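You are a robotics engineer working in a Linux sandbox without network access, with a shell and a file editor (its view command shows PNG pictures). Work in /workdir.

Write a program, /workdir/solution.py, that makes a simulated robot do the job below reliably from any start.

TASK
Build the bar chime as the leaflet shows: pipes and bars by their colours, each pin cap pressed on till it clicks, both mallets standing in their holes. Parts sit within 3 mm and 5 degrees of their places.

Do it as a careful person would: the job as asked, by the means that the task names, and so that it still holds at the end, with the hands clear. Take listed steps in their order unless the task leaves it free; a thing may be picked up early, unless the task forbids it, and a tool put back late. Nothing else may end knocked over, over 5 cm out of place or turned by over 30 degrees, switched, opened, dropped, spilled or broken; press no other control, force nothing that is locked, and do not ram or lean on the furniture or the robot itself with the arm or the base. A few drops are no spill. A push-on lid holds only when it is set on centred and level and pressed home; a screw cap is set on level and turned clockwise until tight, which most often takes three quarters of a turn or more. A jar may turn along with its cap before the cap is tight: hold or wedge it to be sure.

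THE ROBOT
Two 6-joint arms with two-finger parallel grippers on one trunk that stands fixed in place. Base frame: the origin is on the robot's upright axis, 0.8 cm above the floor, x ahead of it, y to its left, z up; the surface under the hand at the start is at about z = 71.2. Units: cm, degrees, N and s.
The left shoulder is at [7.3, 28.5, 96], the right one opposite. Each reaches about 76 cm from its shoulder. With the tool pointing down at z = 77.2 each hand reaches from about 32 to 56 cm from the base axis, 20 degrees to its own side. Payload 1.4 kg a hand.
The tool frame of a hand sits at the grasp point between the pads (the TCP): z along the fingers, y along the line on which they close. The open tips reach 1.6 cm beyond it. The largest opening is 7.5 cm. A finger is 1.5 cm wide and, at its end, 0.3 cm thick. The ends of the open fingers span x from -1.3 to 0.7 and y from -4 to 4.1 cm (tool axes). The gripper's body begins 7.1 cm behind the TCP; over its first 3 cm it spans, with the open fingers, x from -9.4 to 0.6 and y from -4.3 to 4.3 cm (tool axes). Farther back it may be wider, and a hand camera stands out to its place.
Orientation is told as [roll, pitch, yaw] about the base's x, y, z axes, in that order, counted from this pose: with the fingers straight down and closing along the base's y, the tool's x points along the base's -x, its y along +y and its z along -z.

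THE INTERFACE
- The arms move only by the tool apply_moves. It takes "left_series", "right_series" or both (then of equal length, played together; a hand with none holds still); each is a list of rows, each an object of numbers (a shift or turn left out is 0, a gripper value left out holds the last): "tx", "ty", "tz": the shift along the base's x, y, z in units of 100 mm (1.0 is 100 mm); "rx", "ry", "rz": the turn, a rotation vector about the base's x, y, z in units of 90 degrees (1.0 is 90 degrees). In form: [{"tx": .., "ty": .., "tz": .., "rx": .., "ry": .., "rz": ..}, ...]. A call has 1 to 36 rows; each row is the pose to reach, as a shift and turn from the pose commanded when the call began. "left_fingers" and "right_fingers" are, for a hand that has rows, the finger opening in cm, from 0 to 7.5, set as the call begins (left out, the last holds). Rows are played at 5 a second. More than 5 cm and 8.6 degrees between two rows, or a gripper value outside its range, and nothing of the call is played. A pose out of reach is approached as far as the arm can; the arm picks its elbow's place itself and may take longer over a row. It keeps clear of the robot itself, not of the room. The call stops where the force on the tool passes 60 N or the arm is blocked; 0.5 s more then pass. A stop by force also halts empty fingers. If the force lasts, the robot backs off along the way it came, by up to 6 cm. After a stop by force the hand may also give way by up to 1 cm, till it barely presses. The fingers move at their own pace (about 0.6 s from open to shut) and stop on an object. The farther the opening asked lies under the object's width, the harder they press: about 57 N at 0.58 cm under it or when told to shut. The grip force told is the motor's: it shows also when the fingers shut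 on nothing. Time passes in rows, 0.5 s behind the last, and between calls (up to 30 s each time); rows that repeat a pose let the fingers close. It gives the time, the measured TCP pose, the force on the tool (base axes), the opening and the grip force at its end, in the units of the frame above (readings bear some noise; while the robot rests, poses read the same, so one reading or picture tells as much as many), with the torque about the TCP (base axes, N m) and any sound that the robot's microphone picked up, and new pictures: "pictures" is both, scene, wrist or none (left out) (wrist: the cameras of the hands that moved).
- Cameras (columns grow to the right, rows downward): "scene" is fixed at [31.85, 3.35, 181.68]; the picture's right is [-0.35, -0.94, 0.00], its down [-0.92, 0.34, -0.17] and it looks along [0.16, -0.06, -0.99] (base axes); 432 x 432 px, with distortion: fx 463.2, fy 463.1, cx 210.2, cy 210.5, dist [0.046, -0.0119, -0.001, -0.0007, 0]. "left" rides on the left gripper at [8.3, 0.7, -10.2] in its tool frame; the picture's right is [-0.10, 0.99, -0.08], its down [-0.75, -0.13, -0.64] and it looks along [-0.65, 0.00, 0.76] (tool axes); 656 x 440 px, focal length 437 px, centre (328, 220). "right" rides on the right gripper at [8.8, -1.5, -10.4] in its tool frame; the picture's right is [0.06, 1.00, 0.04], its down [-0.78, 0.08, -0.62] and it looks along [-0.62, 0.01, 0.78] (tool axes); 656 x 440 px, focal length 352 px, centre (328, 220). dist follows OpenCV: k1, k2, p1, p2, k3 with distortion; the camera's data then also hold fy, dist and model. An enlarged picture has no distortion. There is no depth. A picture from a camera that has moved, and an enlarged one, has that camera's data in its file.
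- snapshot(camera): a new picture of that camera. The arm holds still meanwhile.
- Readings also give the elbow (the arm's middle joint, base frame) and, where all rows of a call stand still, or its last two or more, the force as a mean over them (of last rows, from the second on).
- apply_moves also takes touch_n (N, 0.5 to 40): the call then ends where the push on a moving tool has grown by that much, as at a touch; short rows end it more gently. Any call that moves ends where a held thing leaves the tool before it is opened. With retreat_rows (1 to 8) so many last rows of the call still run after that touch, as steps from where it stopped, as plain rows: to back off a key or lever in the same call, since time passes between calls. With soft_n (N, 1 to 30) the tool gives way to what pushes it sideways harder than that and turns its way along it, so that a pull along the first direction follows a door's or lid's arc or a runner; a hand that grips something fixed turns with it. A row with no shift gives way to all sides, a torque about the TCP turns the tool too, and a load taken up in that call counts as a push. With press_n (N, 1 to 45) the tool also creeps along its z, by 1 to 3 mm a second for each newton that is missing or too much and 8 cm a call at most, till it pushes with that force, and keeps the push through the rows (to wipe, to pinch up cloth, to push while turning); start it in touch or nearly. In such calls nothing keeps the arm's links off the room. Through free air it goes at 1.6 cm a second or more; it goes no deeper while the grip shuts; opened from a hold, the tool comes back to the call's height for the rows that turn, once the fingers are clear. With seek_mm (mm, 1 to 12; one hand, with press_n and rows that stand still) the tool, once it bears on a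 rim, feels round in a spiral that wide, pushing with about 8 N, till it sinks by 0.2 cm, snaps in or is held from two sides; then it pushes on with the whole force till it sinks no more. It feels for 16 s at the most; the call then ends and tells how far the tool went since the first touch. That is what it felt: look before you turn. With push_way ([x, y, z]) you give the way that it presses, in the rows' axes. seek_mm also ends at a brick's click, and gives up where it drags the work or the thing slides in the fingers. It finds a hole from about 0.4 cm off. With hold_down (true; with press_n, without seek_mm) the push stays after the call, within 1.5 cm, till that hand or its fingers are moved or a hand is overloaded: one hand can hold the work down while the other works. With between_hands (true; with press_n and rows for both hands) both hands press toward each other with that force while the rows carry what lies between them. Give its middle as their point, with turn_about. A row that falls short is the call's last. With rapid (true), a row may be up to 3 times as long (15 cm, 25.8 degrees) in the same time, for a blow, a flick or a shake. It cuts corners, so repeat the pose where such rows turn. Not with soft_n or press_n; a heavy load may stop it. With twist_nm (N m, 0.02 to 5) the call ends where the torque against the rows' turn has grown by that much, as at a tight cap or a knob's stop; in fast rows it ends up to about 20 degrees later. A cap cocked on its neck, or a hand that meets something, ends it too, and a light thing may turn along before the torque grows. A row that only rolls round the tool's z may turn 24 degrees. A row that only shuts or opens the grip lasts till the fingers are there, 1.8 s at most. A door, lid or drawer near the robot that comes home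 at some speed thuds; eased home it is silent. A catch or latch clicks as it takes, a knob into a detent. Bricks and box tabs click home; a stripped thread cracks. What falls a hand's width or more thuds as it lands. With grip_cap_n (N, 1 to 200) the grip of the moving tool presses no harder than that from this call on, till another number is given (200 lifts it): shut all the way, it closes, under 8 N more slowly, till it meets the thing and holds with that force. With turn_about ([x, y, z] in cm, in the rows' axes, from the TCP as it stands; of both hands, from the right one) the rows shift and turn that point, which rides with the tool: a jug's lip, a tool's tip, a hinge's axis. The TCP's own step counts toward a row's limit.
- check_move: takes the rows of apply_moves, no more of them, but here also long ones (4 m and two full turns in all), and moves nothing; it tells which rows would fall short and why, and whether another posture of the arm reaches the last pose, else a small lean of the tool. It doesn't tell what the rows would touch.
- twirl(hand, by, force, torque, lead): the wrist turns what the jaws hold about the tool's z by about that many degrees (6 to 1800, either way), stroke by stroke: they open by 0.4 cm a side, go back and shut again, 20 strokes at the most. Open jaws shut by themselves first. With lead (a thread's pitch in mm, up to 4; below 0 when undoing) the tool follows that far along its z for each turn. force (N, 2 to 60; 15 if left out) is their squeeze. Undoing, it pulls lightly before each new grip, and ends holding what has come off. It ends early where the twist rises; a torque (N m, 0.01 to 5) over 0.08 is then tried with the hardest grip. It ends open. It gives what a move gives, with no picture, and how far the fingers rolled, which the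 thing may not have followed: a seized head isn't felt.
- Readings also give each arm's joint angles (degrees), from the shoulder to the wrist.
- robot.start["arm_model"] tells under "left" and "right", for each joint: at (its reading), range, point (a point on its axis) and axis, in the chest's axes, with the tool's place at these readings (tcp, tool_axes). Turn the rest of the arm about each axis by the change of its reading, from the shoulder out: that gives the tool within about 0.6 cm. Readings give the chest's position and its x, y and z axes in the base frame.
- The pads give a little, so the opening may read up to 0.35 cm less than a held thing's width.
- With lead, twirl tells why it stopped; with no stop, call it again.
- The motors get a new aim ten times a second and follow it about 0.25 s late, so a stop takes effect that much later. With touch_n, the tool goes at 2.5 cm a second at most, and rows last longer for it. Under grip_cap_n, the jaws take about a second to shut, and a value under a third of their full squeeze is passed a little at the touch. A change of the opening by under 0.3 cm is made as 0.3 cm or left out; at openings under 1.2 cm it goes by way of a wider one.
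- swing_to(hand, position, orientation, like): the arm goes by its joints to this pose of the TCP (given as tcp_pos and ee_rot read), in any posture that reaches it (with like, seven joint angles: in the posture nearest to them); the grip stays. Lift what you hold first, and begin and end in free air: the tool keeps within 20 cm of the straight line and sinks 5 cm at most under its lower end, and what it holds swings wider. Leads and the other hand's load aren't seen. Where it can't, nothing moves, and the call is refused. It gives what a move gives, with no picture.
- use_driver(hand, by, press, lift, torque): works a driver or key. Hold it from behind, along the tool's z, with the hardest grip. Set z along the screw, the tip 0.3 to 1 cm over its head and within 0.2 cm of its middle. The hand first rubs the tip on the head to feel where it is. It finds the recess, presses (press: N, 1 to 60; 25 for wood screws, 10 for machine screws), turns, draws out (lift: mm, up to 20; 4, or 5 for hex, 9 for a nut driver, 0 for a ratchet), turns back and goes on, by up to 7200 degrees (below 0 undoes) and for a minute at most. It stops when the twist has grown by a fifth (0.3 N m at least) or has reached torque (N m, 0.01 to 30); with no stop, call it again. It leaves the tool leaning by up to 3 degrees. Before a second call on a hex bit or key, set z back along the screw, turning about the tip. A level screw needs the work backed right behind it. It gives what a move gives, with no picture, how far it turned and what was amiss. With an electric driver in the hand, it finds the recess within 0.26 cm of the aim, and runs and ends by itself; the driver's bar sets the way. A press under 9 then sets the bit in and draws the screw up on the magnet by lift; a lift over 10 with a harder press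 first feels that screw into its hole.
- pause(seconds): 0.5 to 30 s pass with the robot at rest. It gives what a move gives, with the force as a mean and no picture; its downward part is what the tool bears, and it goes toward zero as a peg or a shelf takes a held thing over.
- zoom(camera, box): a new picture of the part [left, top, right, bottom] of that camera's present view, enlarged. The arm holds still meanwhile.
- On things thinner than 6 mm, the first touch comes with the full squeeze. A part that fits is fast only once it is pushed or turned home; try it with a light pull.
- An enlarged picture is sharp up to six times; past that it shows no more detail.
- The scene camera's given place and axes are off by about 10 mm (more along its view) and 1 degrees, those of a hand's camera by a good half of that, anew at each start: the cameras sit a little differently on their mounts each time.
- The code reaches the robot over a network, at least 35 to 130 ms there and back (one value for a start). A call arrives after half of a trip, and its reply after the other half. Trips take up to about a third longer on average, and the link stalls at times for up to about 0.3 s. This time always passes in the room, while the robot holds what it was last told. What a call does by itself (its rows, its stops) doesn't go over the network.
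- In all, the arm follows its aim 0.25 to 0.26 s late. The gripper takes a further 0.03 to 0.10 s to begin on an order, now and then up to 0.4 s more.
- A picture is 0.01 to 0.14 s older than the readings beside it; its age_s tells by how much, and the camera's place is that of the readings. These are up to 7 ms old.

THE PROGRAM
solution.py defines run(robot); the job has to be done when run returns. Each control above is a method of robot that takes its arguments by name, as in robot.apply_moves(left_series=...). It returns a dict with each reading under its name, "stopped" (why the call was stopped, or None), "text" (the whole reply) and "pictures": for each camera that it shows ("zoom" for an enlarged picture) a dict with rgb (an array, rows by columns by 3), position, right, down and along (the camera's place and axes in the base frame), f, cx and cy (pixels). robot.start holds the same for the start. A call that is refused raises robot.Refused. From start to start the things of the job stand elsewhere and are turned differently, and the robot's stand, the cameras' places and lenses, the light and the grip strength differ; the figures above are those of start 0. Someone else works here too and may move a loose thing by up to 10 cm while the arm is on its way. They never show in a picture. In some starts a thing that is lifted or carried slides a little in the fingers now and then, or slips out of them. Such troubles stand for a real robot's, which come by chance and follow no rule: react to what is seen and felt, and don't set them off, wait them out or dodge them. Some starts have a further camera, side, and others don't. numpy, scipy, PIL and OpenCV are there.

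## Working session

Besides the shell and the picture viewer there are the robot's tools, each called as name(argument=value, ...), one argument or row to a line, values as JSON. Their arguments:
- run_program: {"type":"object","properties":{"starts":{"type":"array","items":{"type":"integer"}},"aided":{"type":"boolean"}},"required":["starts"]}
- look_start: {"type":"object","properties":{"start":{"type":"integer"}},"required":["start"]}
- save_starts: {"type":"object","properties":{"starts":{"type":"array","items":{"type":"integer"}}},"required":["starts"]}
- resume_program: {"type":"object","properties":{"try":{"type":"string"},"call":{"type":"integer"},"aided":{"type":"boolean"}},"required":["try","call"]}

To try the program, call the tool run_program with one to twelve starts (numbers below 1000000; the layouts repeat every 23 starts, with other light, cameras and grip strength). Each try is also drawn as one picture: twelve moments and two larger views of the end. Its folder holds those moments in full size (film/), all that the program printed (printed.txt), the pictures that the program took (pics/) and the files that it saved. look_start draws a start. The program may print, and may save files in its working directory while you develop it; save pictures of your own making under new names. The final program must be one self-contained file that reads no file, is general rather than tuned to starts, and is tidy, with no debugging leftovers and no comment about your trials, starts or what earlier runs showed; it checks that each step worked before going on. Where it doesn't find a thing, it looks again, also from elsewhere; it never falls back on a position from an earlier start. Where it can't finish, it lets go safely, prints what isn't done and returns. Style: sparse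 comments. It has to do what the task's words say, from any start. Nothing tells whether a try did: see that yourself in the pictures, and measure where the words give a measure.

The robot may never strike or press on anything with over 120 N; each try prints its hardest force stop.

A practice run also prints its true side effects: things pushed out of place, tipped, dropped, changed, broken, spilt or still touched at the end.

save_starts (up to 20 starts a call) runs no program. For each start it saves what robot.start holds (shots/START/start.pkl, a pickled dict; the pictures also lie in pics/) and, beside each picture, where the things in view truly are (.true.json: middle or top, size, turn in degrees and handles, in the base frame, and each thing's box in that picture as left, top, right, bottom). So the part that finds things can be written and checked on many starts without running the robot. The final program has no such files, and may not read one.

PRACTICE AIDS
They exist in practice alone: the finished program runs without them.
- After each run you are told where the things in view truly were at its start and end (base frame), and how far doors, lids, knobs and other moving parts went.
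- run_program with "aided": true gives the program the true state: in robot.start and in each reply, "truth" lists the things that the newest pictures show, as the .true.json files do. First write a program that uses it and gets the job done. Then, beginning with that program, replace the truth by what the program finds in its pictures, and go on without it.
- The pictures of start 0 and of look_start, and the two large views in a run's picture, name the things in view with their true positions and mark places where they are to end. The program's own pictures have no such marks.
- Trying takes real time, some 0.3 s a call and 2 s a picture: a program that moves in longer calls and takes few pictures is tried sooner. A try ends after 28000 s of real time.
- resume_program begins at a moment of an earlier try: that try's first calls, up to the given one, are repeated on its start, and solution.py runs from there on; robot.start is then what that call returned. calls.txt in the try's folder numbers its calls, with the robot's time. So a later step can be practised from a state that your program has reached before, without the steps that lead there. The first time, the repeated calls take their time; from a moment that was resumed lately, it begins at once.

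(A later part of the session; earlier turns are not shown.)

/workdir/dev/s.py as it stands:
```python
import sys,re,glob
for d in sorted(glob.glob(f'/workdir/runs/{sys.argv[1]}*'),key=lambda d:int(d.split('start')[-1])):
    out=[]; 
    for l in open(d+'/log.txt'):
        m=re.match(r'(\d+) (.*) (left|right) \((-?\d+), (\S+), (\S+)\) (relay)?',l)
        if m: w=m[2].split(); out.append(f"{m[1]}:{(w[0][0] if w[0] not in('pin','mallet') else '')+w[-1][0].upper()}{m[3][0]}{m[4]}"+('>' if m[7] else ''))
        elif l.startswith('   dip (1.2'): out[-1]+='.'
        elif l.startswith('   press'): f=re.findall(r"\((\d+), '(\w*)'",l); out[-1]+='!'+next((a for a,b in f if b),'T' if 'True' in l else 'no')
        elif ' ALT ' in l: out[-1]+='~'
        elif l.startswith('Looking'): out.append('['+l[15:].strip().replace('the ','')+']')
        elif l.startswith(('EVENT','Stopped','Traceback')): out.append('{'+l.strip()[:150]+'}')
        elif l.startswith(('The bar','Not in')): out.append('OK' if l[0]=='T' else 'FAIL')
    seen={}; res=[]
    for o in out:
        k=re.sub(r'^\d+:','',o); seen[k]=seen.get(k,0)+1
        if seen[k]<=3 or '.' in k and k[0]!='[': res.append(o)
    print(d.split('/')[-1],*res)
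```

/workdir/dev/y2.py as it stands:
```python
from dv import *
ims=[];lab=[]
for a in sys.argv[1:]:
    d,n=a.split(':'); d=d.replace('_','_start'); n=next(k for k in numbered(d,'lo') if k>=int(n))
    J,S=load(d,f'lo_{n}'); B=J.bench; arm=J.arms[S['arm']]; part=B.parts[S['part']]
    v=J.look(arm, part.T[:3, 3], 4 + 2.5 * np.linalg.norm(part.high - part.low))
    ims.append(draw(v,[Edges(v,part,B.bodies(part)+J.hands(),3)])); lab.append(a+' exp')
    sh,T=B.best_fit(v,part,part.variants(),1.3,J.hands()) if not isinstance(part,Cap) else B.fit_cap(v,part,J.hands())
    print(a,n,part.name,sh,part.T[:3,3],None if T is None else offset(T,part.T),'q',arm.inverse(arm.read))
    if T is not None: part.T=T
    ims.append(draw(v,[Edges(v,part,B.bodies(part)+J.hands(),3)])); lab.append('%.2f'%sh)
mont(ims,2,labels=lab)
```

run_program(
  starts=[71,73,74,76,77,80,92,93],
)

```text
start 71: the program ran to its end; ended at 1672 s after 917 calls; force stops 0; side effects: none; picture: runs/037_start71/film.png
truly, at the start (base frame, cm): red collared pipe middle [51.0, -33.5, 77.2], turned -75.0 degrees; red tone bar middle [48.3, 30.1, 74.9], turned -98.0 degrees; orange collared pipe middle [48.4, -17.2, 76.8], turned -75.0 degrees; orange tone bar middle [50.0, 41.0, 74.9], turned -98.0 degrees; yellow collared pipe middle [38.9, -30.7, 76.4], turned -25.0 degrees; yellow tone bar middle [47.5, 24.7, 74.9], turned -98.0 degrees; green collared pipe middle [42.7, -24.7, 76.0], turned -130.0 degrees; green tone bar middle [49.2, 35.5, 74.9], turned -98.0 degrees; blue collared pipe middle [43.3, -10.0, 75.7], turned -106.0 degrees; blue tone bar middle [43.2, 4.6, 74.9], turned 164.0 degrees; purple collared pipe middle [39.6, -19.8, 75.3], turned -47.0 degrees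; purple tone bar middle [39.4, 8.0, 74.9], turned 169.0 degrees; chime mallet middle [53.3, -20.3, 82.1], turned -98.0 degrees; chime mallet middle [52.1, -28.7, 82.1], turned -98.0 degrees; pin cap middle [36.4, -5.6, 74.3], turned -174.0 degrees; pin cap middle [28.1, -11.0, 72.9], turned 131.0 degrees
truly, at the end (base frame, cm): red collared pipe middle [59.0, 12.9, 78.9], turned 51.0 degrees; red tone bar middle [59.0, 13.0, 83.3], turned -99.0 degrees; orange collared pipe middle [58.5, 9.0, 79.3], turned -98.0 degrees; orange tone bar middle [58.4, 9.0, 83.3], turned -98.0 degrees; yellow collared pipe middle [57.8, 4.9, 79.7], turned 12.0 degrees; yellow tone bar middle [57.9, 4.9, 83.3], turned -99.0 degrees; green collared pipe middle [57.3, 0.8, 80.1], turned 36.0 degrees; green tone bar middle [57.2, 0.9, 83.3], turned -99.0 degrees; blue collared pipe middle [56.7, -3.2, 80.4], turned -79.0 degrees; blue tone bar middle [56.6, -3.2, 83.3], turned 82.0 degrees; purple collared pipe middle [56.0, -7.1, 80.8], turned -10.0 degrees; purple tone bar middle [56.0, -7.1, 83.3], turned 82.0 degrees; chime mallet middle [64.4, 15.5, 87.1], turned -53.0 degrees; chime mallet middle [60.4, -11.2, 87.1], turned -84.0 degrees; pin cap middle [53.9, 13.8, 84.4], turned -136.0 degrees; pin cap middle [53.6, 9.7, 84.4], turned 170.0 degrees
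The bar chime is built.
calls 918 real 1995 cpu 204 MB 362

start 73: the program ran to its end; ended at 1584 s after 855 calls; force stops 0; side effects: none; picture: runs/037_start73/film.png
truly, at the start (base frame, cm): red collared pipe middle [45.9, -22.7, 76.5], turned 28.0 degrees; red tone bar middle [35.1, 30.1, 74.2], turned -75.0 degrees; orange collared pipe middle [45.3, -15.1, 76.1], turned -167.0 degrees; orange tone bar middle [32.3, 40.6, 74.2], turned -75.0 degrees; yellow collared pipe middle [54.0, -18.3, 75.7], turned 143.0 degrees; yellow tone bar middle [36.5, 24.8, 74.2], turned -75.0 degrees; green collared pipe middle [49.8, -15.8, 75.2], turned -9.0 degrees; green tone bar middle [33.7, 35.3, 74.2], turned -75.0 degrees; blue collared pipe middle [55.8, -29.8, 75.0], turned 51.0 degrees; blue tone bar middle [34.7, 4.7, 74.2], turned -159.0 degrees; purple collared pipe middle [50.2, -26.5, 74.6], turned 167.0 degrees; purple tone bar middle [41.3, 4.6, 74.2], turned 13.0 degrees; chime mallet middle [59.4, -13.8, 81.3], turned -75.0 degrees; chime mallet middle [61.6, -22.1, 81.4], turned -75.0 degrees; pin cap middle [29.8, -10.1, 72.2], turned 108.0 degrees; pin cap middle [36.1, -18.7, 72.2], turned -139.0 degrees
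truly, at the end (base frame, cm): red collared pipe middle [51.6, 18.7, 78.1], turned 59.0 degrees; red tone bar middle [51.5, 18.7, 82.5], turned -75.0 degrees; orange collared pipe middle [52.6, 14.9, 78.5], turned -167.0 degrees; orange tone bar middle [52.7, 14.9, 82.5], turned -75.0 degrees; yellow collared pipe middle [53.6, 10.9, 78.9], turned -172.0 degrees; yellow tone bar middle [53.6, 10.9, 82.5], turned -75.0 degrees; green collared pipe middle [54.7, 7.1, 79.4], turned -24.0 degrees; green tone bar middle [54.6, 7.0, 82.5], turned -75.0 degrees; blue collared pipe middle [55.7, 3.1, 79.6], turned 125.0 degrees; blue tone bar middle [55.7, 3.2, 82.5], turned -75.0 degrees; purple collared pipe middle [56.8, -0.6, 80.0], turned -134.0 degrees; purple tone bar middle [56.7, -0.7, 82.5], turned -75.0 degrees; chime mallet middle [55.4, 23.2, 86.2], turned -30.0 degrees; chime mallet middle [62.1, -2.6, 86.2], turned -60.0 degrees; pin cap middle [46.6, 17.4, 83.6], turned 123.0 degrees; pin cap middle [49.2, 9.8, 83.6], turned -112.0 degrees
The bar chime is built.
calls 856 real 1897 cpu 165 MB 359

start 74: the program ran to its end; ended at 1428 s after 738 calls; force stops 0; side effects: none; picture: runs/037_start74/film.png
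truly, at the start (base frame, cm): red collared pipe middle [54.6, -23.3, 77.5], turned 68.0 degrees; red tone bar middle [36.6, 30.2, 75.0], turned -78.0 degrees; orange collared pipe middle [61.6, -32.2, 77.0], turned -154.0 degrees; orange tone bar middle [34.2, 41.5, 75.0], turned -78.0 degrees; yellow collared pipe middle [52.5, -12.7, 76.6], turned -77.0 degrees; yellow tone bar middle [37.8, 24.5, 75.0], turned -78.0 degrees; green collared pipe middle [48.5, -24.4, 76.1], turned 9.0 degrees; green tone bar middle [35.4, 35.8, 75.0], turned -78.0 degrees; blue collared pipe middle [48.9, -16.4, 75.8], turned 96.0 degrees; blue tone bar middle [34.6, 0.5, 75.0], turned 19.0 degrees; purple collared pipe middle [50.1, -32.4, 75.4], turned -100.0 degrees; purple tone bar middle [39.3, 3.3, 75.0], turned -161.0 degrees; chime mallet middle [60.0, -17.9, 82.7], turned -78.0 degrees; chime mallet middle [61.9, -26.7, 82.7], turned -78.0 degrees; pin cap middle [36.3, -13.4, 74.3], turned 176.0 degrees; pin cap middle [40.7, -16.0, 74.3], turned 170.0 degrees
truly, at the end (base frame, cm): red collared pipe middle [53.6, 17.3, 79.2], turned 95.0 degrees; red tone bar middle [53.6, 17.3, 83.8], turned -78.0 degrees; orange collared pipe middle [54.5, 13.1, 79.6], turned -127.0 degrees; orange tone bar middle [54.3, 13.1, 83.8], turned -78.0 degrees; yellow collared pipe middle [55.3, 8.8, 80.0], turned -63.0 degrees; yellow tone bar middle [55.3, 8.8, 83.8], turned -78.0 degrees; green tone bar middle [56.1, 4.7, 83.8], turned -78.0 degrees; blue tone bar middle [57.0, 0.5, 83.8], turned -78.0 degrees; purple tone bar middle [57.9, -3.7, 83.8], turned 102.0 degrees; chime mallet middle [57.8, 21.8, 87.9], turned -62.0 degrees; chime mallet middle [63.7, -6.0, 87.9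], turned -61.0 degrees; pin cap middle [48.2, 16.1, 85.0], turned -143.0 degrees; pin cap middle [49.4, 12.0, 85.0], turned -147.0 degrees; pin cap middle [50.5, 7.8, 85.0], turned -122.0 degrees; pin cap middle [51.8, 3.7, 85.0], turned 159.0 degrees; pin cap middle [53.0, -0.4, 85.0], turned 142.0 degrees
The bar chime is built.
calls 739 real 1698 cpu 155 MB 290

start 76: the program ran to its end; ended at 1744 s after 892 calls; force stops 0; side effects: none; picture: runs/037_start76/film.png
truly, at the start (base frame, cm): red collared pipe middle [52.8, -11.0, 77.0], turned -163.0 degrees; red tone bar middle [33.6, 51.4, 74.5], turned -79.0 degrees; orange collared pipe middle [50.5, -2.4, 76.5], turned -158.0 degrees; orange tone bar middle [31.3, 62.7, 74.5], turned -79.0 degrees; yellow collared pipe middle [52.0, 8.9, 76.1], turned 103.0 degrees; yellow tone bar middle [34.7, 45.8, 74.5], turned -79.0 degrees; green collared pipe middle [44.8, -11.5, 75.6], turned -165.0 degrees; green tone bar middle [32.4, 57.1, 74.5], turned -79.0 degrees; blue collared pipe middle [44.0, -4.8, 75.3], turned 59.0 degrees; blue tone bar middle [38.3, 25.1, 74.5], turned -169.0 degrees; purple collared pipe middle [43.4, 6.9, 74.9], turned 74.0 degrees; purple tone bar middle [33.1, 25.1, 74.5], turned -175.0 degrees; chime mallet middle [56.3, 3.3, 82.1], turned -79.0 degrees; chime mallet middle [58.0, -5.4, 82.1], turned -79.0 degrees; pin cap middle [33.8, 6.1, 73.8], turned 16.0 degrees; pin cap middle [30.1, 4.2, 72.4], turned -51.0 degrees
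truly, at the end (base frame, cm): red collared pipe middle [50.3, 38.3, 78.7], turned -108.0 degrees; red tone bar middle [50.3, 38.4, 83.3], turned -79.0 degrees; orange collared pipe middle [51.2, 34.2, 79.1], turned -162.0 degrees; orange tone bar middle [51.1, 34.1, 83.3], turned -79.0 degrees; yellow collared pipe middle [52.0, 30.0, 79.5], turned -37.0 degrees; yellow tone bar middle [52.0, 30.0, 83.3], turned -79.0 degrees; green collared pipe middle [52.8, 25.8, 80.0], turned -153.0 degrees; green tone bar middle [52.7, 25.7, 83.3], turned -79.0 degrees; blue collared pipe middle [53.6, 21.6, 80.3], turned 97.0 degrees; blue tone bar middle [53.6, 21.7, 83.3], turned 101.0 degrees; purple collared pipe middle [54.4, 17.4, 80.7], turned 74.0 degrees; purple tone bar middle [54.5, 17.4, 83.3], turned -79.0 degrees; chime mallet middle [54.7, 42.7, 87.3], turned -33.0 degrees; chime mallet middle [60.1, 15.0, 87.3], turned -63.0 degrees; pin cap middle [44.9, 37.3, 84.5], turned 73.0 degrees; pin cap middle [46.1, 33.2, 84.5], turned 30.0 degrees
The bar chime is built.
calls 893 real 2134 cpu 262 MB 292

start 77: the program ran to its end; ended at 1579 s after 841 calls; force stops 0; side effects: none; picture: runs/037_start77/film.png
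truly, at the start (base frame, cm): red collared pipe middle [49.1, -14.0, 76.3], turned -3.0 degrees; red tone bar middle [39.3, 32.4, 73.9], turned -86.0 degrees; orange collared pipe middle [49.9, -31.1, 75.8], turned 51.0 degrees; orange tone bar middle [38.6, 43.9, 73.9], turned -86.0 degrees; yellow collared pipe middle [43.5, -19.9, 75.4], turned 29.0 degrees; yellow tone bar middle [39.7, 26.7, 73.9], turned -86.0 degrees; green collared pipe middle [46.5, -24.5, 74.9], turned 117.0 degrees; green tone bar middle [38.9, 38.2, 73.9], turned -86.0 degrees; blue collared pipe middle [40.3, -17.1, 74.6], turned 85.0 degrees; blue tone bar middle [36.0, 5.1, 73.9], turned -173.0 degrees; purple collared pipe middle [43.4, -27.6, 74.2], turned -175.0 degrees; purple tone bar middle [40.2, 5.3, 73.9], turned -171.0 degrees; chime mallet middle [55.6, -18.2, 81.4], turned -86.0 degrees; chime mallet middle [56.2, -27.1, 81.4], turned -86.0 degrees; pin cap middle [30.2, -2.6, 71.7], turned -86.0 degrees; pin cap middle [34.6, -7.9, 73.2], turned -176.0 degrees
truly, at the end (base frame, cm): red collared pipe middle [54.2, 17.4, 78.0], turned 32.0 degrees; red tone bar middle [54.3, 17.3, 82.6], turned -86.0 degrees; orange collared pipe middle [54.6, 13.1, 78.4], turned 85.0 degrees; orange tone bar middle [54.5, 13.0, 82.6], turned -87.0 degrees; yellow collared pipe middle [54.8, 8.9, 78.8], turned 19.0 degrees; yellow tone bar middle [54.7, 8.8, 82.6], turned -86.0 degrees; green collared pipe middle [55.1, 4.6, 79.3], turned 153.0 degrees; green tone bar middle [55.0, 4.6, 82.6], turned -86.0 degrees; blue collared pipe middle [55.3, 0.3, 79.6], turned 105.0 degrees; blue tone bar middle [55.3, 0.3, 82.6], turned -86.0 degrees; purple collared pipe middle [55.6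, -4.0, 80.0], turned -129.0 degrees; purple tone bar middle [55.6, -4.1, 82.6], turned 94.0 degrees; chime mallet middle [59.2, 21.1, 86.6], turned -56.0 degrees; chime mallet middle [61.0, -7.1, 86.6], turned -71.0 degrees; pin cap middle [48.8, 17.0, 83.8], turned -3.0 degrees; pin cap middle [49.4, 12.7, 83.8], turned -140.0 degrees
The bar chime is built.
calls 842 real 1965 cpu 166 MB 296

start 80: the program ran to its end; ended at 1938 s after 999 calls; force stops 0; side effects: none; picture: runs/037_start80/film.png
truly, at the start (base frame, cm): red collared pipe middle [54.8, -7.4, 76.1], turned -67.0 degrees; red tone bar middle [27.4, 32.6, 73.8], turned -59.0 degrees; orange collared pipe middle [61.0, -12.4, 75.7], turned -17.0 degrees; orange tone bar middle [21.9, 41.9, 73.8], turned -59.0 degrees; yellow collared pipe middle [58.6, -18.5, 75.3], turned -115.0 degrees; yellow tone bar middle [30.2, 28.0, 73.8], turned -59.0 degrees; green collared pipe middle [47.7, -8.1, 74.9], turned 60.0 degrees; green tone bar middle [24.7, 37.3, 73.8], turned -59.0 degrees; blue collared pipe middle [54.3, -14.2, 74.6], turned 122.0 degrees; blue tone bar middle [38.3, 10.9, 73.8], turned -158.0 degrees; purple collared pipe middle [63.5, -15.7, 74.2], turned -102.0 degrees; purple tone bar middle [35.5, 5.6, 73.8], turned -158.0 degrees; chime mallet middle [62.5, -2.8, 80.9], turned -59.0 degrees; chime mallet middle [66.8, -10.0, 80.9], turned -59.0 degrees; pin cap middle [37.5, -10.4, 71.9], turned -145.0 degrees; pin cap middle [43.7, -11.4, 73.2], turned -177.0 degrees
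truly, at the end (base frame, cm): red collared pipe middle [46.4, 26.4, 77.7], turned -22.0 degrees; red tone bar middle [46.3, 26.3, 82.0], turned -59.0 degrees; orange collared pipe middle [48.4, 23.0, 78.1], turned -17.0 degrees; orange tone bar middle [48.4, 23.0, 82.0], turned -59.0 degrees; yellow collared pipe middle [50.4, 19.4, 78.5], turned -85.0 degrees; yellow tone bar middle [50.4, 19.5, 82.0], turned -59.0 degrees; green collared pipe middle [52.5, 16.1, 79.0], turned 75.0 degrees; green tone bar middle [52.5, 16.1, 82.0], turned -59.0 degrees; blue collared pipe middle [54.5, 12.6, 79.2], turned 123.0 degrees; blue tone bar middle [54.5, 12.6, 82.0], turned -59.0 degrees; purple collared pipe middle [56.6, 9.1, 79.6], turned -88.0 degrees; purple tone bar middle [56.5, 9.0, 82.0], turned -60.0 degrees; chime mallet middle [48.9, 31.5, 85.8], turned -28.0 degrees; chime mallet middle [62.3, 8.9, 85.8], turned -31.0 degrees; pin cap middle [41.9, 23.7, 83.1], turned -118.0 degrees; pin cap middle [44.2, 20.4, 83.1], turned -146.0 degrees
The bar chime is built.
calls 1000 real 2347 cpu 210 MB 298

start 92: the program ran to its end; ended at 1173 s after 609 calls; force stops 0; side effects: none; picture: runs/037_start92/film.png
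truly, at the start (base frame, cm): red collared pipe middle [51.0, -21.6, 76.2], turned 129.0 degrees; red tone bar middle [36.2, 27.7, 73.9], turned -77.0 degrees; orange collared pipe middle [44.9, -17.2, 75.8], turned 15.0 degrees; orange tone bar middle [33.6, 38.5, 73.9], turned -77.0 degrees; yellow collared pipe middle [52.0, -26.5, 75.4], turned -105.0 degrees; yellow tone bar middle [37.5, 22.3, 73.9], turned -77.0 degrees; green collared pipe middle [44.3, -24.9, 74.9], turned 45.0 degrees; green tone bar middle [34.9, 33.1, 73.9], turned -77.0 degrees; blue collared pipe middle [57.3, -32.7, 74.7], turned -78.0 degrees; blue tone bar middle [41.0, 1.9, 73.9], turned -164.0 degrees; purple collared pipe middle [48.1, -32.6, 74.3], turned 22.0 degrees; purple tone bar middle [36.0, 1.3, 73.9], turned -167.0 degrees; chime mallet middle [59.6, -17.4, 81.2], turned -77.0 degrees; chime mallet middle [61.7, -26.0, 81.2], turned -77.0 degrees; pin cap middle [33.4, -15.8, 71.9], turned 47.0 degrees; pin cap middle [41.0, -18.4, 73.2], turned -14.0 degrees
truly, at the end (base frame, cm): red tone bar middle [52.6, 15.9, 82.3], turned -77.0 degrees; orange collared pipe middle [53.6, 11.8, 78.3], turned 14.0 degrees; orange tone bar middle [43.3, 33.0, 74.5], turned -167.0 degrees; yellow collared pipe middle [54.6, 7.8, 78.7], turned -47.0 degrees; yellow tone bar middle [37.5, 22.3, 73.9], turned -77.0 degrees; green collared pipe middle [55.5, 3.8, 79.1], turned 85.0 degrees; green tone bar middle [34.9, 33.3, 73.9], turned -77.0 degrees; blue collared pipe middle [56.5, -0.2, 79.4], turned -18.0 degrees; blue tone bar middle [41.0, 1.9, 73.9], turned -164.0 degrees; purple collared pipe middle [57.4, -4.2, 79.8], turned 51.0 degrees; purple tone bar middle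 [36.0, 1.3, 73.9], turned -167.0 degrees; chime mallet middle [59.6, -17.4, 81.2], turned -77.0 degrees; chime mallet middle [61.6, -26.0, 81.2], turned -77.0 degrees; pin cap middle [33.4, -15.8, 71.9], turned 47.0 degrees; pin cap middle [41.0, -18.4, 73.2], turned -14.0 degrees; pin cap middle [34.8, -24.6, 71.9], turned -131.0 degrees
Stopped: the orange bar can't be fitted.
Not in place: orange bar, yellow bar, green bar, blue bar, purple bar, pin cap, pin cap, pin cap, pin cap, pin cap, pin cap, mallet, mallet.
calls 610 real 1317 cpu 293 MB 280

start 93: the program ran to its end; ended at 1678 s after 947 calls; force stops 0; side effects: none; picture: runs/037_start93/film.png
truly, at the start (base frame, cm): red collared pipe middle [61.2, 11.1, 76.3], turned 75.0 degrees; red tone bar middle [23.1, 36.2, 73.9], turned -45.0 degrees; orange collared pipe middle [72.6, -3.2, 75.8], turned 21.0 degrees; orange tone bar middle [15.0, 44.3, 73.9], turned -45.0 degrees; yellow collared pipe middle [54.1, 7.1, 75.4], turned -7.0 degrees; yellow tone bar middle [27.1, 32.1, 73.9], turned -45.0 degrees; green collared pipe middle [60.9, -4.5, 74.9], turned 75.0 degrees; green tone bar middle [19.0, 40.2, 73.9], turned -45.0 degrees; blue collared pipe middle [65.5, -4.1, 74.7], turned -65.0 degrees; blue tone bar middle [42.0, 15.7, 73.9], turned -135.0 degrees; purple collared pipe middle [62.7, 4.2, 74.3], turned -60.0 degrees; purple tone bar middle [37.8, 12.6, 73.9], turned -139.0 degrees; chime mallet middle [68.1, 9.0, 81.4], turned -45.0 degrees; chime mallet middle [74.4, 2.7, 81.4], turned -45.0 degrees; pin cap middle [42.0, 0.9, 71.8], turned 29.0 degrees; pin cap middle [47.1, 3.1, 73.2], turned 104.0 degrees
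truly, at the end (base frame, cm): red collared pipe middle [44.0, 34.5, 78.0], turned 116.0 degrees; red tone bar middle [44.0, 34.5, 82.5], turned -45.0 degrees; orange collared pipe middle [47.0, 31.5, 78.4], turned 71.0 degrees; orange tone bar middle [47.0, 31.6, 82.5], turned -46.0 degrees; yellow collared pipe middle [49.9, 28.5, 78.8], turned 7.0 degrees; yellow tone bar middle [50.0, 28.6, 82.5], turned -46.0 degrees; green collared pipe middle [52.9, 25.5, 79.3], turned 105.0 degrees; green tone bar middle [52.8, 25.5, 82.5], turned -46.0 degrees; blue collared pipe middle [55.9, 22.5, 79.6], turned -21.0 degrees; blue tone bar middle [55.8, 22.5, 82.5], turned -46.0 degrees; purple collared pipe middle [58.9, 19.4, 80.0], turned -74.0 degrees; purple tone bar middle [58.8, 19.5, 82.5], turned -45.0 degrees; chime mallet middle [45.2, 40.5, 86.5], turned -15.0 degrees; chime mallet middle [64.9, 20.7, 86.5], turned -48.0 degrees; pin cap middle [43.3, 27.9, 83.7], turned 162.0 degrees; pin cap middle [40.1, 30.7, 83.7], turned 134.0 degrees
The bar chime is built.
calls 948 real 2114 cpu 193 MB 357
```

```bash
cd /workdir; cp -r src dev/src_037; python dev/s.py 037; cat dev/w9.py; python dev/w9.py <<'E'
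71 59.0 12.95 58.45 9.0 57.85 4.9 57.25 .85 56.65 -3.2 56 -7.1 64.4 15.5 60.4 -11.2
73 51.55 18.7 52.65 14.9 53.6 10.9 54.65 7.05 55.7 3.15 56.75 -.65 55.4 23.2 62.1 -2.6
74 53.6 17.3 54.4 13.1 55.3 8.8 56.1 4.7 57 .5 57.9 -3.7 57.8 21.8 63.7 -6.0
76 50.3 38.35 51.15 34.15 52 30 52.75 25.75 53.6 21.65 54.45 17.4 54.7 42.7 60.1 15.0
77 54.25 17.35 54.55 13.05 54.75 8.85 55.05 4.6 55.3 .3 55.6 -4.05 59.2 21.1 61.0 -7.1
80 46.35 26.35 48.4 23 50.4 19.45 52.5 16.1 54.5 12.6 56.55 9.05 48.9 31.5 62.3 8.9
93 44 34.5 47 31.55 49.95 28.55 52.85 25.5 55.85 22.5 58.85 19.45 45.2 40.5 64.9 20.7
E
```

```text
037_start71 61:rPr0> 73:rPl32. 96:oPl45. 118:yPr45. 141:gPr39 [green pipe is not where it was.] 159:gPr-45> 171:gPr39. 193:bPr32. 215:pPr32. 252:rBl25 [INJ5.] 277:rBl25. 299:oBl25 [INJ8.] 325:oBl25. 347:yBl32 [INJ5.] 373:yBl32 376:yBl25. 398:gBl32 [INJ5.] 424:gBl32. 446:bBr32 472:bBr39. 494:pBr25 [INJ3.] 519:pBr25. 556:Cl18.!no.!38 587:Cl18.!no.!38 619:Cl32.!no.!38 651:Cr32.!no.!38 684:Cr25.!no.!38 716:Cr18.!no.!38 762:Ml70. [left arm: held back.] 811:Ml60... 870:Mr50. OK
037_start73 61:rPl52. 83:oPl32. 106:yPr45.. 140:gPl39. 163:bPr45. 186:pPr32. 222:rBl10 [INJ4.] 246:rBl10. 268:oBl18 [INJ6.] 293:oBl18. 315:yBl18 [INJ7.] 340:yBl18. 362:gBl32 [INJ7.] 387:gBl32. 409:bBl32 [INJ6.] 434:bBl32~. 470:pBr39 [INJ8.] 494:pBr39. 530:Cl0.!no.!38 561:Cl32.!no.!38 593:Cr32.!no.!50 627:Cr32.!no.!38 660:Cr25.!no.!38 693:Cr25.!no.!38 739:Ml60. 788:Mr50.~ OK
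037_start74 58:rPr52.. 88:oPr52. 110:yPr45. 135:gPr39. 157:bPr39. 179:pPr32. 212:rBl10 [INJ4.] 233:rBl10. 255:oBl25 [INJ4.] 282:oBl18. 304:yBl25 [INJ4.] 326:yBl25. 348:gBl39 370:gBl32. 392:bBl39 [INJ3.] 413:bBr25. 435:pBr32 [INJ3.] 461:pBr32. 494:Cl18.!24 515:Cl25.!24 536:Cr32.!24 558:Cr32.!24 579:Cr25.!24 600:Cr25.!24 632:Ml70. 681:Mr50. OK
037_start76 59:rPl39. 82:oPl25. 105:yPl25 [yellow pipe is not where it was.] 119:yPl25 [yellow pipe is not where it was.] [yellow pipe is not to be found.] 173:yPl-12. 197:gPl25. 220:bPl18 [blue pipe is not where it was.] 234:bPl10. 256:pPl18. 289:rBl10 [INJ5.] 310:rBl10. 332:oBl10 [INJ7.] 354:oBl10. 376:yBl10 [INJ3.] 397:yBl10. 419:gBl10 [INJ3.] 440:gBl10. 462:bBl10 [INJ8.] 484:bBl18. 506:pBl10 [INJ5.] 528:pBl10. 561:Cl0.!24 582:Cl0.!24 604:Cl0.!no.!38 636:Cl10.!24 658:Cl18.!24 680:Cr45.~.!24 725:Ml40.... 802:Ml50.... OK
037_start77 60:rPl39. 82:oPr52. 105:yPl39. 128:gPr39. 151:bPl32. 174:pPr32. 209:rBl18 [INJ6.] 231:rBl25~. 253:oBl18 [INJ7.] 276:oBl18. 298:yBl18 [INJ5.] 321:yBl18. 343:gBl25 [INJ6.] 366:gBl25. 388:bBr32 [INJ5.] 412:bBl32. 434:pBr32 [INJ8.] 458:pBr32. 492:Cl0 [pin cap is not where it was.] 506:Cl0 509:Cr125> 522:Cr90~.!no.!38 554:Cl10.!no.!38 585:Cl32.!no.!38 617:Cr32.!no.!38 650:Cr25.!no.!38 682:Cr25.!no.!38 725:Ml60. 764:Mr50... OK
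037_start80 58:rPl39. 80:oPl60. 102:yPr52. 125:gPl25. 148:bPl45.. 178:pPr45. 215:rBl0 [INJ5.] 236:rBl0. 258:oBl10 [INJ5.] 282:oBl0. 304:yBl10 [INJ5.] 326:yBl10. 348:gBl-25 [INJ6.] 372:gBl18. 394:bBl25 [INJ4.] 416:bBl25. 438:pBl32 [INJ4.] 460:pBl32. 493:Cl10.!no.!38 524:Cl25.!no.!50 556:Cr39.!no.!38 592:Cl39.!no.!38 623:Cr39.!no.!50 657:Cr39.!no.!38 701:Ml50.~ 760:Mr60.......~ {EVENT 859 ['stopped in row 13 (right hand): the held thing left the tool; the commanded pose is now the measured one']} {EVENT 860 ['stopped (right hand): the held thing left the tool; the commanded pose is now the measured one']} [right arm: stopped in row 13 (right hand): held thing left tool; commanded pose is now measured one.] 872:Ml50.. OK
037_start92 57:rPr52. 79:oPl39. 102:yPr45. 125:gPr39 [green pipe is not where it was.] 138:gPr39. 160:bPr39. 182:pPr32. 214:rBl10 [INJ5.] 234:rBl10 [red bar is not in fingers.] 250:rBl32. 272:oBl25 [INJ6.] 293:oBl25 [orange bar is not in fingers.] 318:oBr39 [orange bar is not where it was.] 341:oBl10 [orange bar is not where it was.] 363:oBl39 [orange bar is not where it was.] 388:oBl25 413:oBl39 435:oBr39 458:oBl0 480:oBr32 509:oBl18 [orange bar is not in fingers.] 541:oBl39 544:oBl0 [orange bar is not in fingers.] 604:oBl18 {Stopped: the orange bar can't be fitted.} FAIL
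037_start93 61:rPl32. 83:oPr60> 96:oPl0. 119:yPl18. 141:gPl45. 163:bPl52. 185:pPl39. 221:rBl-12 [INJ3.] 246:rBl0. 268:oBl-12 [INJ4.] 295:oBl10. 317:yBl0 [INJ7.] 342:yBl0. 364:gBl-25 [INJ7.] 391:gBl10 [green bar is not where it was.] 407:gBl32 [green bar is not where it was.] 423:gBl0 [green bar is not where it was.] 439:gBl-25 [green bar is not to be found.] 496:gBl39 512:gBl18. 534:bBl18 [INJ3.] 558:bBl18. 580:pBl32 [INJ7.] 605:pBl39. 641:Cl10.!24 662:Cl0.!24 683:Cl25.!24 704:Cl45.!24 728:Cr52.!24 751:Cr52.!24 790:Ml50. 829:Ml80. OK
"""stdin lines: tag  bar xy x6  mallet xy x2"""
import sys,numpy as np
np.set_printoptions(precision=2,suppress=True,linewidth=190)
for l in sys.stdin:
    t,*v=l.split(); c=np.array(v,float).reshape(-1,2)@[1,1j]; b,m=c[:6],c[6:]
    y=1j*(2.5-np.arange(6))*4.1; a,o=np.polyfit(y,b,1); H=o+a*np.array([4.935+13.535j,4.935-13.535j])
    print(t,'s',round(abs(a),3),'row',np.abs(b-o-a*y),'mallets',np.abs(m[:,None]-H).min(1))
71 s 0.993 row [0.04 0.06 0.02 0.04 0.06 0.07] mallets [0.05 0.09]
73 s 0.98 row [0.02 0.09 0.06 0.02 0.04 0.05] mallets [0.13 0.14]
74 s 1.045 row [0.04 0.03 0.08 0.05 0.01 0.03] mallets [0.18 0.1 ]
76 s 1.041 row [0.01 0.02 0.04 0.05 0.05 0.02] mallets [0.01 0.07]
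77 s 1.044 row [0.01 0.05 0.05 0.05 0.03 0.06] mallets [0.02 0.06]
80 s 0.979 row [0.05 0.05 0.05 0.08 0.03 0.06] mallets [0.13 0.11]
93 s 1.031 row [0.04 0.04 0.04 0.05 0.02 0.04] mallets [0.07 0.1 ]
```

```bash
cd /workdir/dev && sed -i 's/^mont(ims,2,labels=lab)/mont([cv2.resize(i,None,fx=.55,fy=.55,interpolation=cv2.INTER_AREA) for i in ims],4,labels=lab)/' y2.py && python y2.py 037_71:141 037_76:105 037_76:119 037_76:220 037_77:492 037_92:125 | cut -c1-120; sed -n '/^762 mallet/,/^811 /p' ../runs/037_start71/log.txt | cut -c1-180; sed -n '/^760 mallet/,/^872 /p' ../runs/037_start80/log.txt | grep -v "dip (2.6" | cut -c1-180
```

```text
037_71:141 143 green pipe 0.20111153843468837 [ 42.43 -24.83  77.92] [ 2.17  0.41  0.73  0.05  0.09 -0.  ] q [  5.89  12
037_76:105 107 yellow pipe 0.4049557369708783 [50.98  8.14 78.07] [ 0.06 -0.27  0.07 -0.12 -0.1   0.  ] q [ 22.2   45.29
037_76:119 121 yellow pipe 0.4017981645328297 [50.97  8.14 78.09] [ 0.06 -0.26  0.07 -0.06 -0.16  0.  ] q [ 22.25  45.53
037_76:220 223 blue pipe 0.04761043587006859 [42.65 -5.38 76.47] [-1.4  -0.42 -0.11 -0.01  0.03 -0.  ] q [42.54 53.65 65
037_77:492 494 pin cap 0.14997006168596938 [31.01 -2.03 71.88] [  -0.09    0.8    -0.1   126.24    2.62 -125.91] q [  60
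037_92:125 127 green pipe 0 [ 44.84 -24.39  76.6 ] None q [  6.96  19.5  133.91 -10.47  86.39  -5.69]
762 mallet left (70, 0, 0.5)  1395.5
   dip (2.4, -0.15) [ 0.06  0.05 -0.24] [0.09 0.04 0.49]
   moved [ 0.09  0.1  -0.03] width -0.15 hold [0.19 0.   0.09 0.   0.24 0.  ]
   dip (2.6, 1.5) [-0.15  0.07 -0.35] [-0.04  0.09  0.26]
   sight 776  [0.95, 1.0, 0.0, 0.0, 0.82, 0.88] foot [ 0.46 -0.19  1.88] lean [-0.9  0.6] dhold [-0.  -0.   0.   0.1 -1.  -0.3] lag [-0.05  0.08  0.26]
   dip (1.2, np.float64(-0.95)) [-0.05  0.04 -0.16] [ 0.09 -0.    0.72]
   sight 781  [0.95, 1.0, 0.0, 0.0, 0.8, 0.86] foot [ 0.05 -0.12 -0.26] lean [-0.4  0.4] dhold [ 0.   0.  -0.  -0.1  0.3  0. ] lag [ 0.3  -0.13  0.72]
   sight 785  [0.97, 1.0, 0.0, 0.0, 0.78, 0.85] foot [ 1.27 -0.48 -0.31] lean [-2.9  1.2] dhold [-0.   0.   0.  -0.   0.3 -0. ] lag [ 1.59 -0.5   2.57]
Looking again: left arm: held back.
   dip (1.8, -0.25) [-0.02 -0.05 -0.04] [ 0.03 -0.1   0.5 ]
SURVEY 811 malm -1,-32,8.2; malm -18,9,-6.7^88
kept 811 call 811
811 mallet left (60, 0, 0.85)  1484.8
760 mallet right (60, 0, 0.5)  1536.4
   dip (2.4, -0.15) [ 0.07 -0.01  0.21] [0.08 0.09 0.55]
   moved [ 0.17 -0.42 -0.46] width -0.16 hold [0.4  0.   0.04 0.   0.71 0.  ]
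   sight 774  [0.98, 0.97, 0.0, 0.0, 0.86, 0.71] foot [-0.51 -0.24  1.14] lean [1.3 0.4] dhold [-0.1  0.   0.  -0.2  0.8  0.3] lag [-0.17 -0.12 -0.59]
   dip (1.2, np.float64(-0.95)) [ 0.01 -0.02 -0.23] [0.08 0.13 0.28]
   sight 779  [1.0, 0.96, 0.0, 0.0, 0.8, 0.75] foot [ 0.2   0.35 -0.13] lean [-0.4 -0.3] dhold [-0.  -0.  -0.  -0.   0.1 -0. ] lag [0.22 0.25 0.27]
   sight 784  [0.98, 1.0, 0.0, 0.0, 0.91, 0.63] foot [-0.22 -0.06  1.66] lean [0.5 0.5] dhold [-0.   0.   0.  -0.   0.1 -0. ] lag [-0.16 -0.13 -0.39]
   dip (1.2, np.float64(-0.95)) [-0.06  0.02 -0.17] [0.09 0.12 0.42]
   sight 789  [1.0, 0.99, 0.0, 0.0, 0.79, 0.71] foot [ 0.19  0.26 -0.16] lean [-0.4 -0.2] dhold [ 0. -0. -0. -0.  0. -0.] lag [0.23 0.18 0.41]
   sight 794  [1.0, 0.96, 0.0, 0.0, 0.87, 0.74] foot [-0.21  0.02  1.27] lean [0.5 0.3] dhold [-0. -0. -0.  0.  0. -0.] lag [-0.17 -0.07 -0.59]
   dip (1.2, np.float64(-0.95)) [ 0.04  0.05 -0.02] [0.09 0.05 0.4 ]
   sight 799  [0.98, 0.98, 0.0, 0.0, 0.85, 0.69] foot [ 0.19  0.19 -0.14] lean [-0.3 -0.3] dhold [-0.   0.   0.  -0.   0.1  0. ] lag [0.22 0.18 0.39]
   sight 803  [0.97, 0.95, 0.0, 0.0, 0.82, 0.73] foot [ 0.18  0.21 -0.14] lean [-1.4 -1.1] dhold [ 0.  -0.  -0.  -0.  -0.1 -0. ] lag [0.76 0.6  0.8 ]
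   sight 808  [0.98, 0.98, 0.0, 0.0, 0.87, 0.74] foot [-0.17 -0.15  1.37] lean [0.6 0.4] dhold [ 0.   0.  -0.  -0.   0.1  0. ] lag [-0.09 -0.13 -0.51]
   dip (1.2, np.float64(-0.95)) [0.09 0.05 0.02] [0.13 0.15 0.4 ]
   sight 813  [1.0, 0.95, 0.0, 0.0, 0.86, 0.69] foot [ 0.31  0.18 -0.16] lean [-0.3 -0.3] dhold [-0.  -0.   0.   0.   0.1 -0. ] lag [0.24 0.28 0.39]
   sight 818  [0.97, 0.98, 0.0, 0.0, 0.89, 0.62] foot [-0.07 -0.17  1.4 ] lean [0.6 0.3] dhold [ 0.  0.  0. -0. -0.  0.] lag [-0.08 -0.09 -0.44]
   dip (1.2, np.float64(-0.95)) [-0.03  0.02 -0.37] [0.07 0.18 0.37]
   sight 823  [1.0, 0.97, 0.0, 0.0, 0.78, 0.71] foot [ 0.09  0.41 -0.17] lean [-0.4 -0.3] dhold [-0. -0.  0. -0.  0. -0.] lag [0.19 0.32 0.36]
   sight 828  [1.0, 0.98, 0.0, 0.0, 0.87, 0.75] foot [-0.33  0.02  1.57] lean [0.6 0.4] dhold [ 0.   0.  -0.  -0.   0.1  0. ] lag [-0.14 -0.05 -0.34]
   dip (1.2, np.float64(-0.95)) [ 0.   -0.01 -0.47] [0.2  0.15 0.43]
   sight 833  [0.97, 0.96, 0.0, 0.0, 0.79, 0.75] foot [ 0.42  0.28 -0.15] lean [-0.7 -0.4] dhold [ 0.  -0.   0.   0.  -0.1 -0.1] lag [0.4  0.3  0.41]
   sight 838  [1.0, 0.97, 0.0, 0.0, 0.88, 0.77] foot [-0.22  0.01  1.27] lean [0.4 0.1] dhold [ 0.   0.  -0.  -0.   0.2  0. ] lag [-0.14  0.01 -0.58]
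   dip (1.2, np.float64(-0.95)) [-0.01 -0.02  0.01] [ 0.02  0.01 -0.16]
   sight 843  [0.98, 0.95, 0.0, 0.0, 0.8, 0.7] foot [ 0.23 -0.27 -0.71] lean [0.  0.3] dhold [-0.  -0.  -0.   0.  -0.1 -0. ] lag [-0.04 -0.06 -0.15]
   sight 847  [0.98, 0.95, 0.0, 0.0, 0.77, 0.7] foot [ 0.18 -0.27 -2.37] lean [0.1 0.3] dhold [ 0.  -0.  -0.  -0.   0.2 -0. ] lag [-0.07 -0.03  0.01]
   sight 856 ALT [0.97, 0.9, 0.0, 0.0, 0.79, 0.75] foot [ 0.05 -0.08 -3.1 ] lean [2.9 1.5] dhold  lag [0.18 0.08 0.27]
EVENT 859 ['stopped in row 13 (right hand): the held thing left the tool; the commanded pose is now the measured one']
EVENT 860 ['stopped (right hand): the held thing left the tool; the commanded pose is now the measured one']
Looking again: right arm: stopped in row 13 (right hand): the held thing left the tool; the commanded pose is now the measured one.
SURVEY 872 malm 5,-14,12.9
kept 872 call 872
872 mallet left (50, 0, 0.5)  1705.9
```

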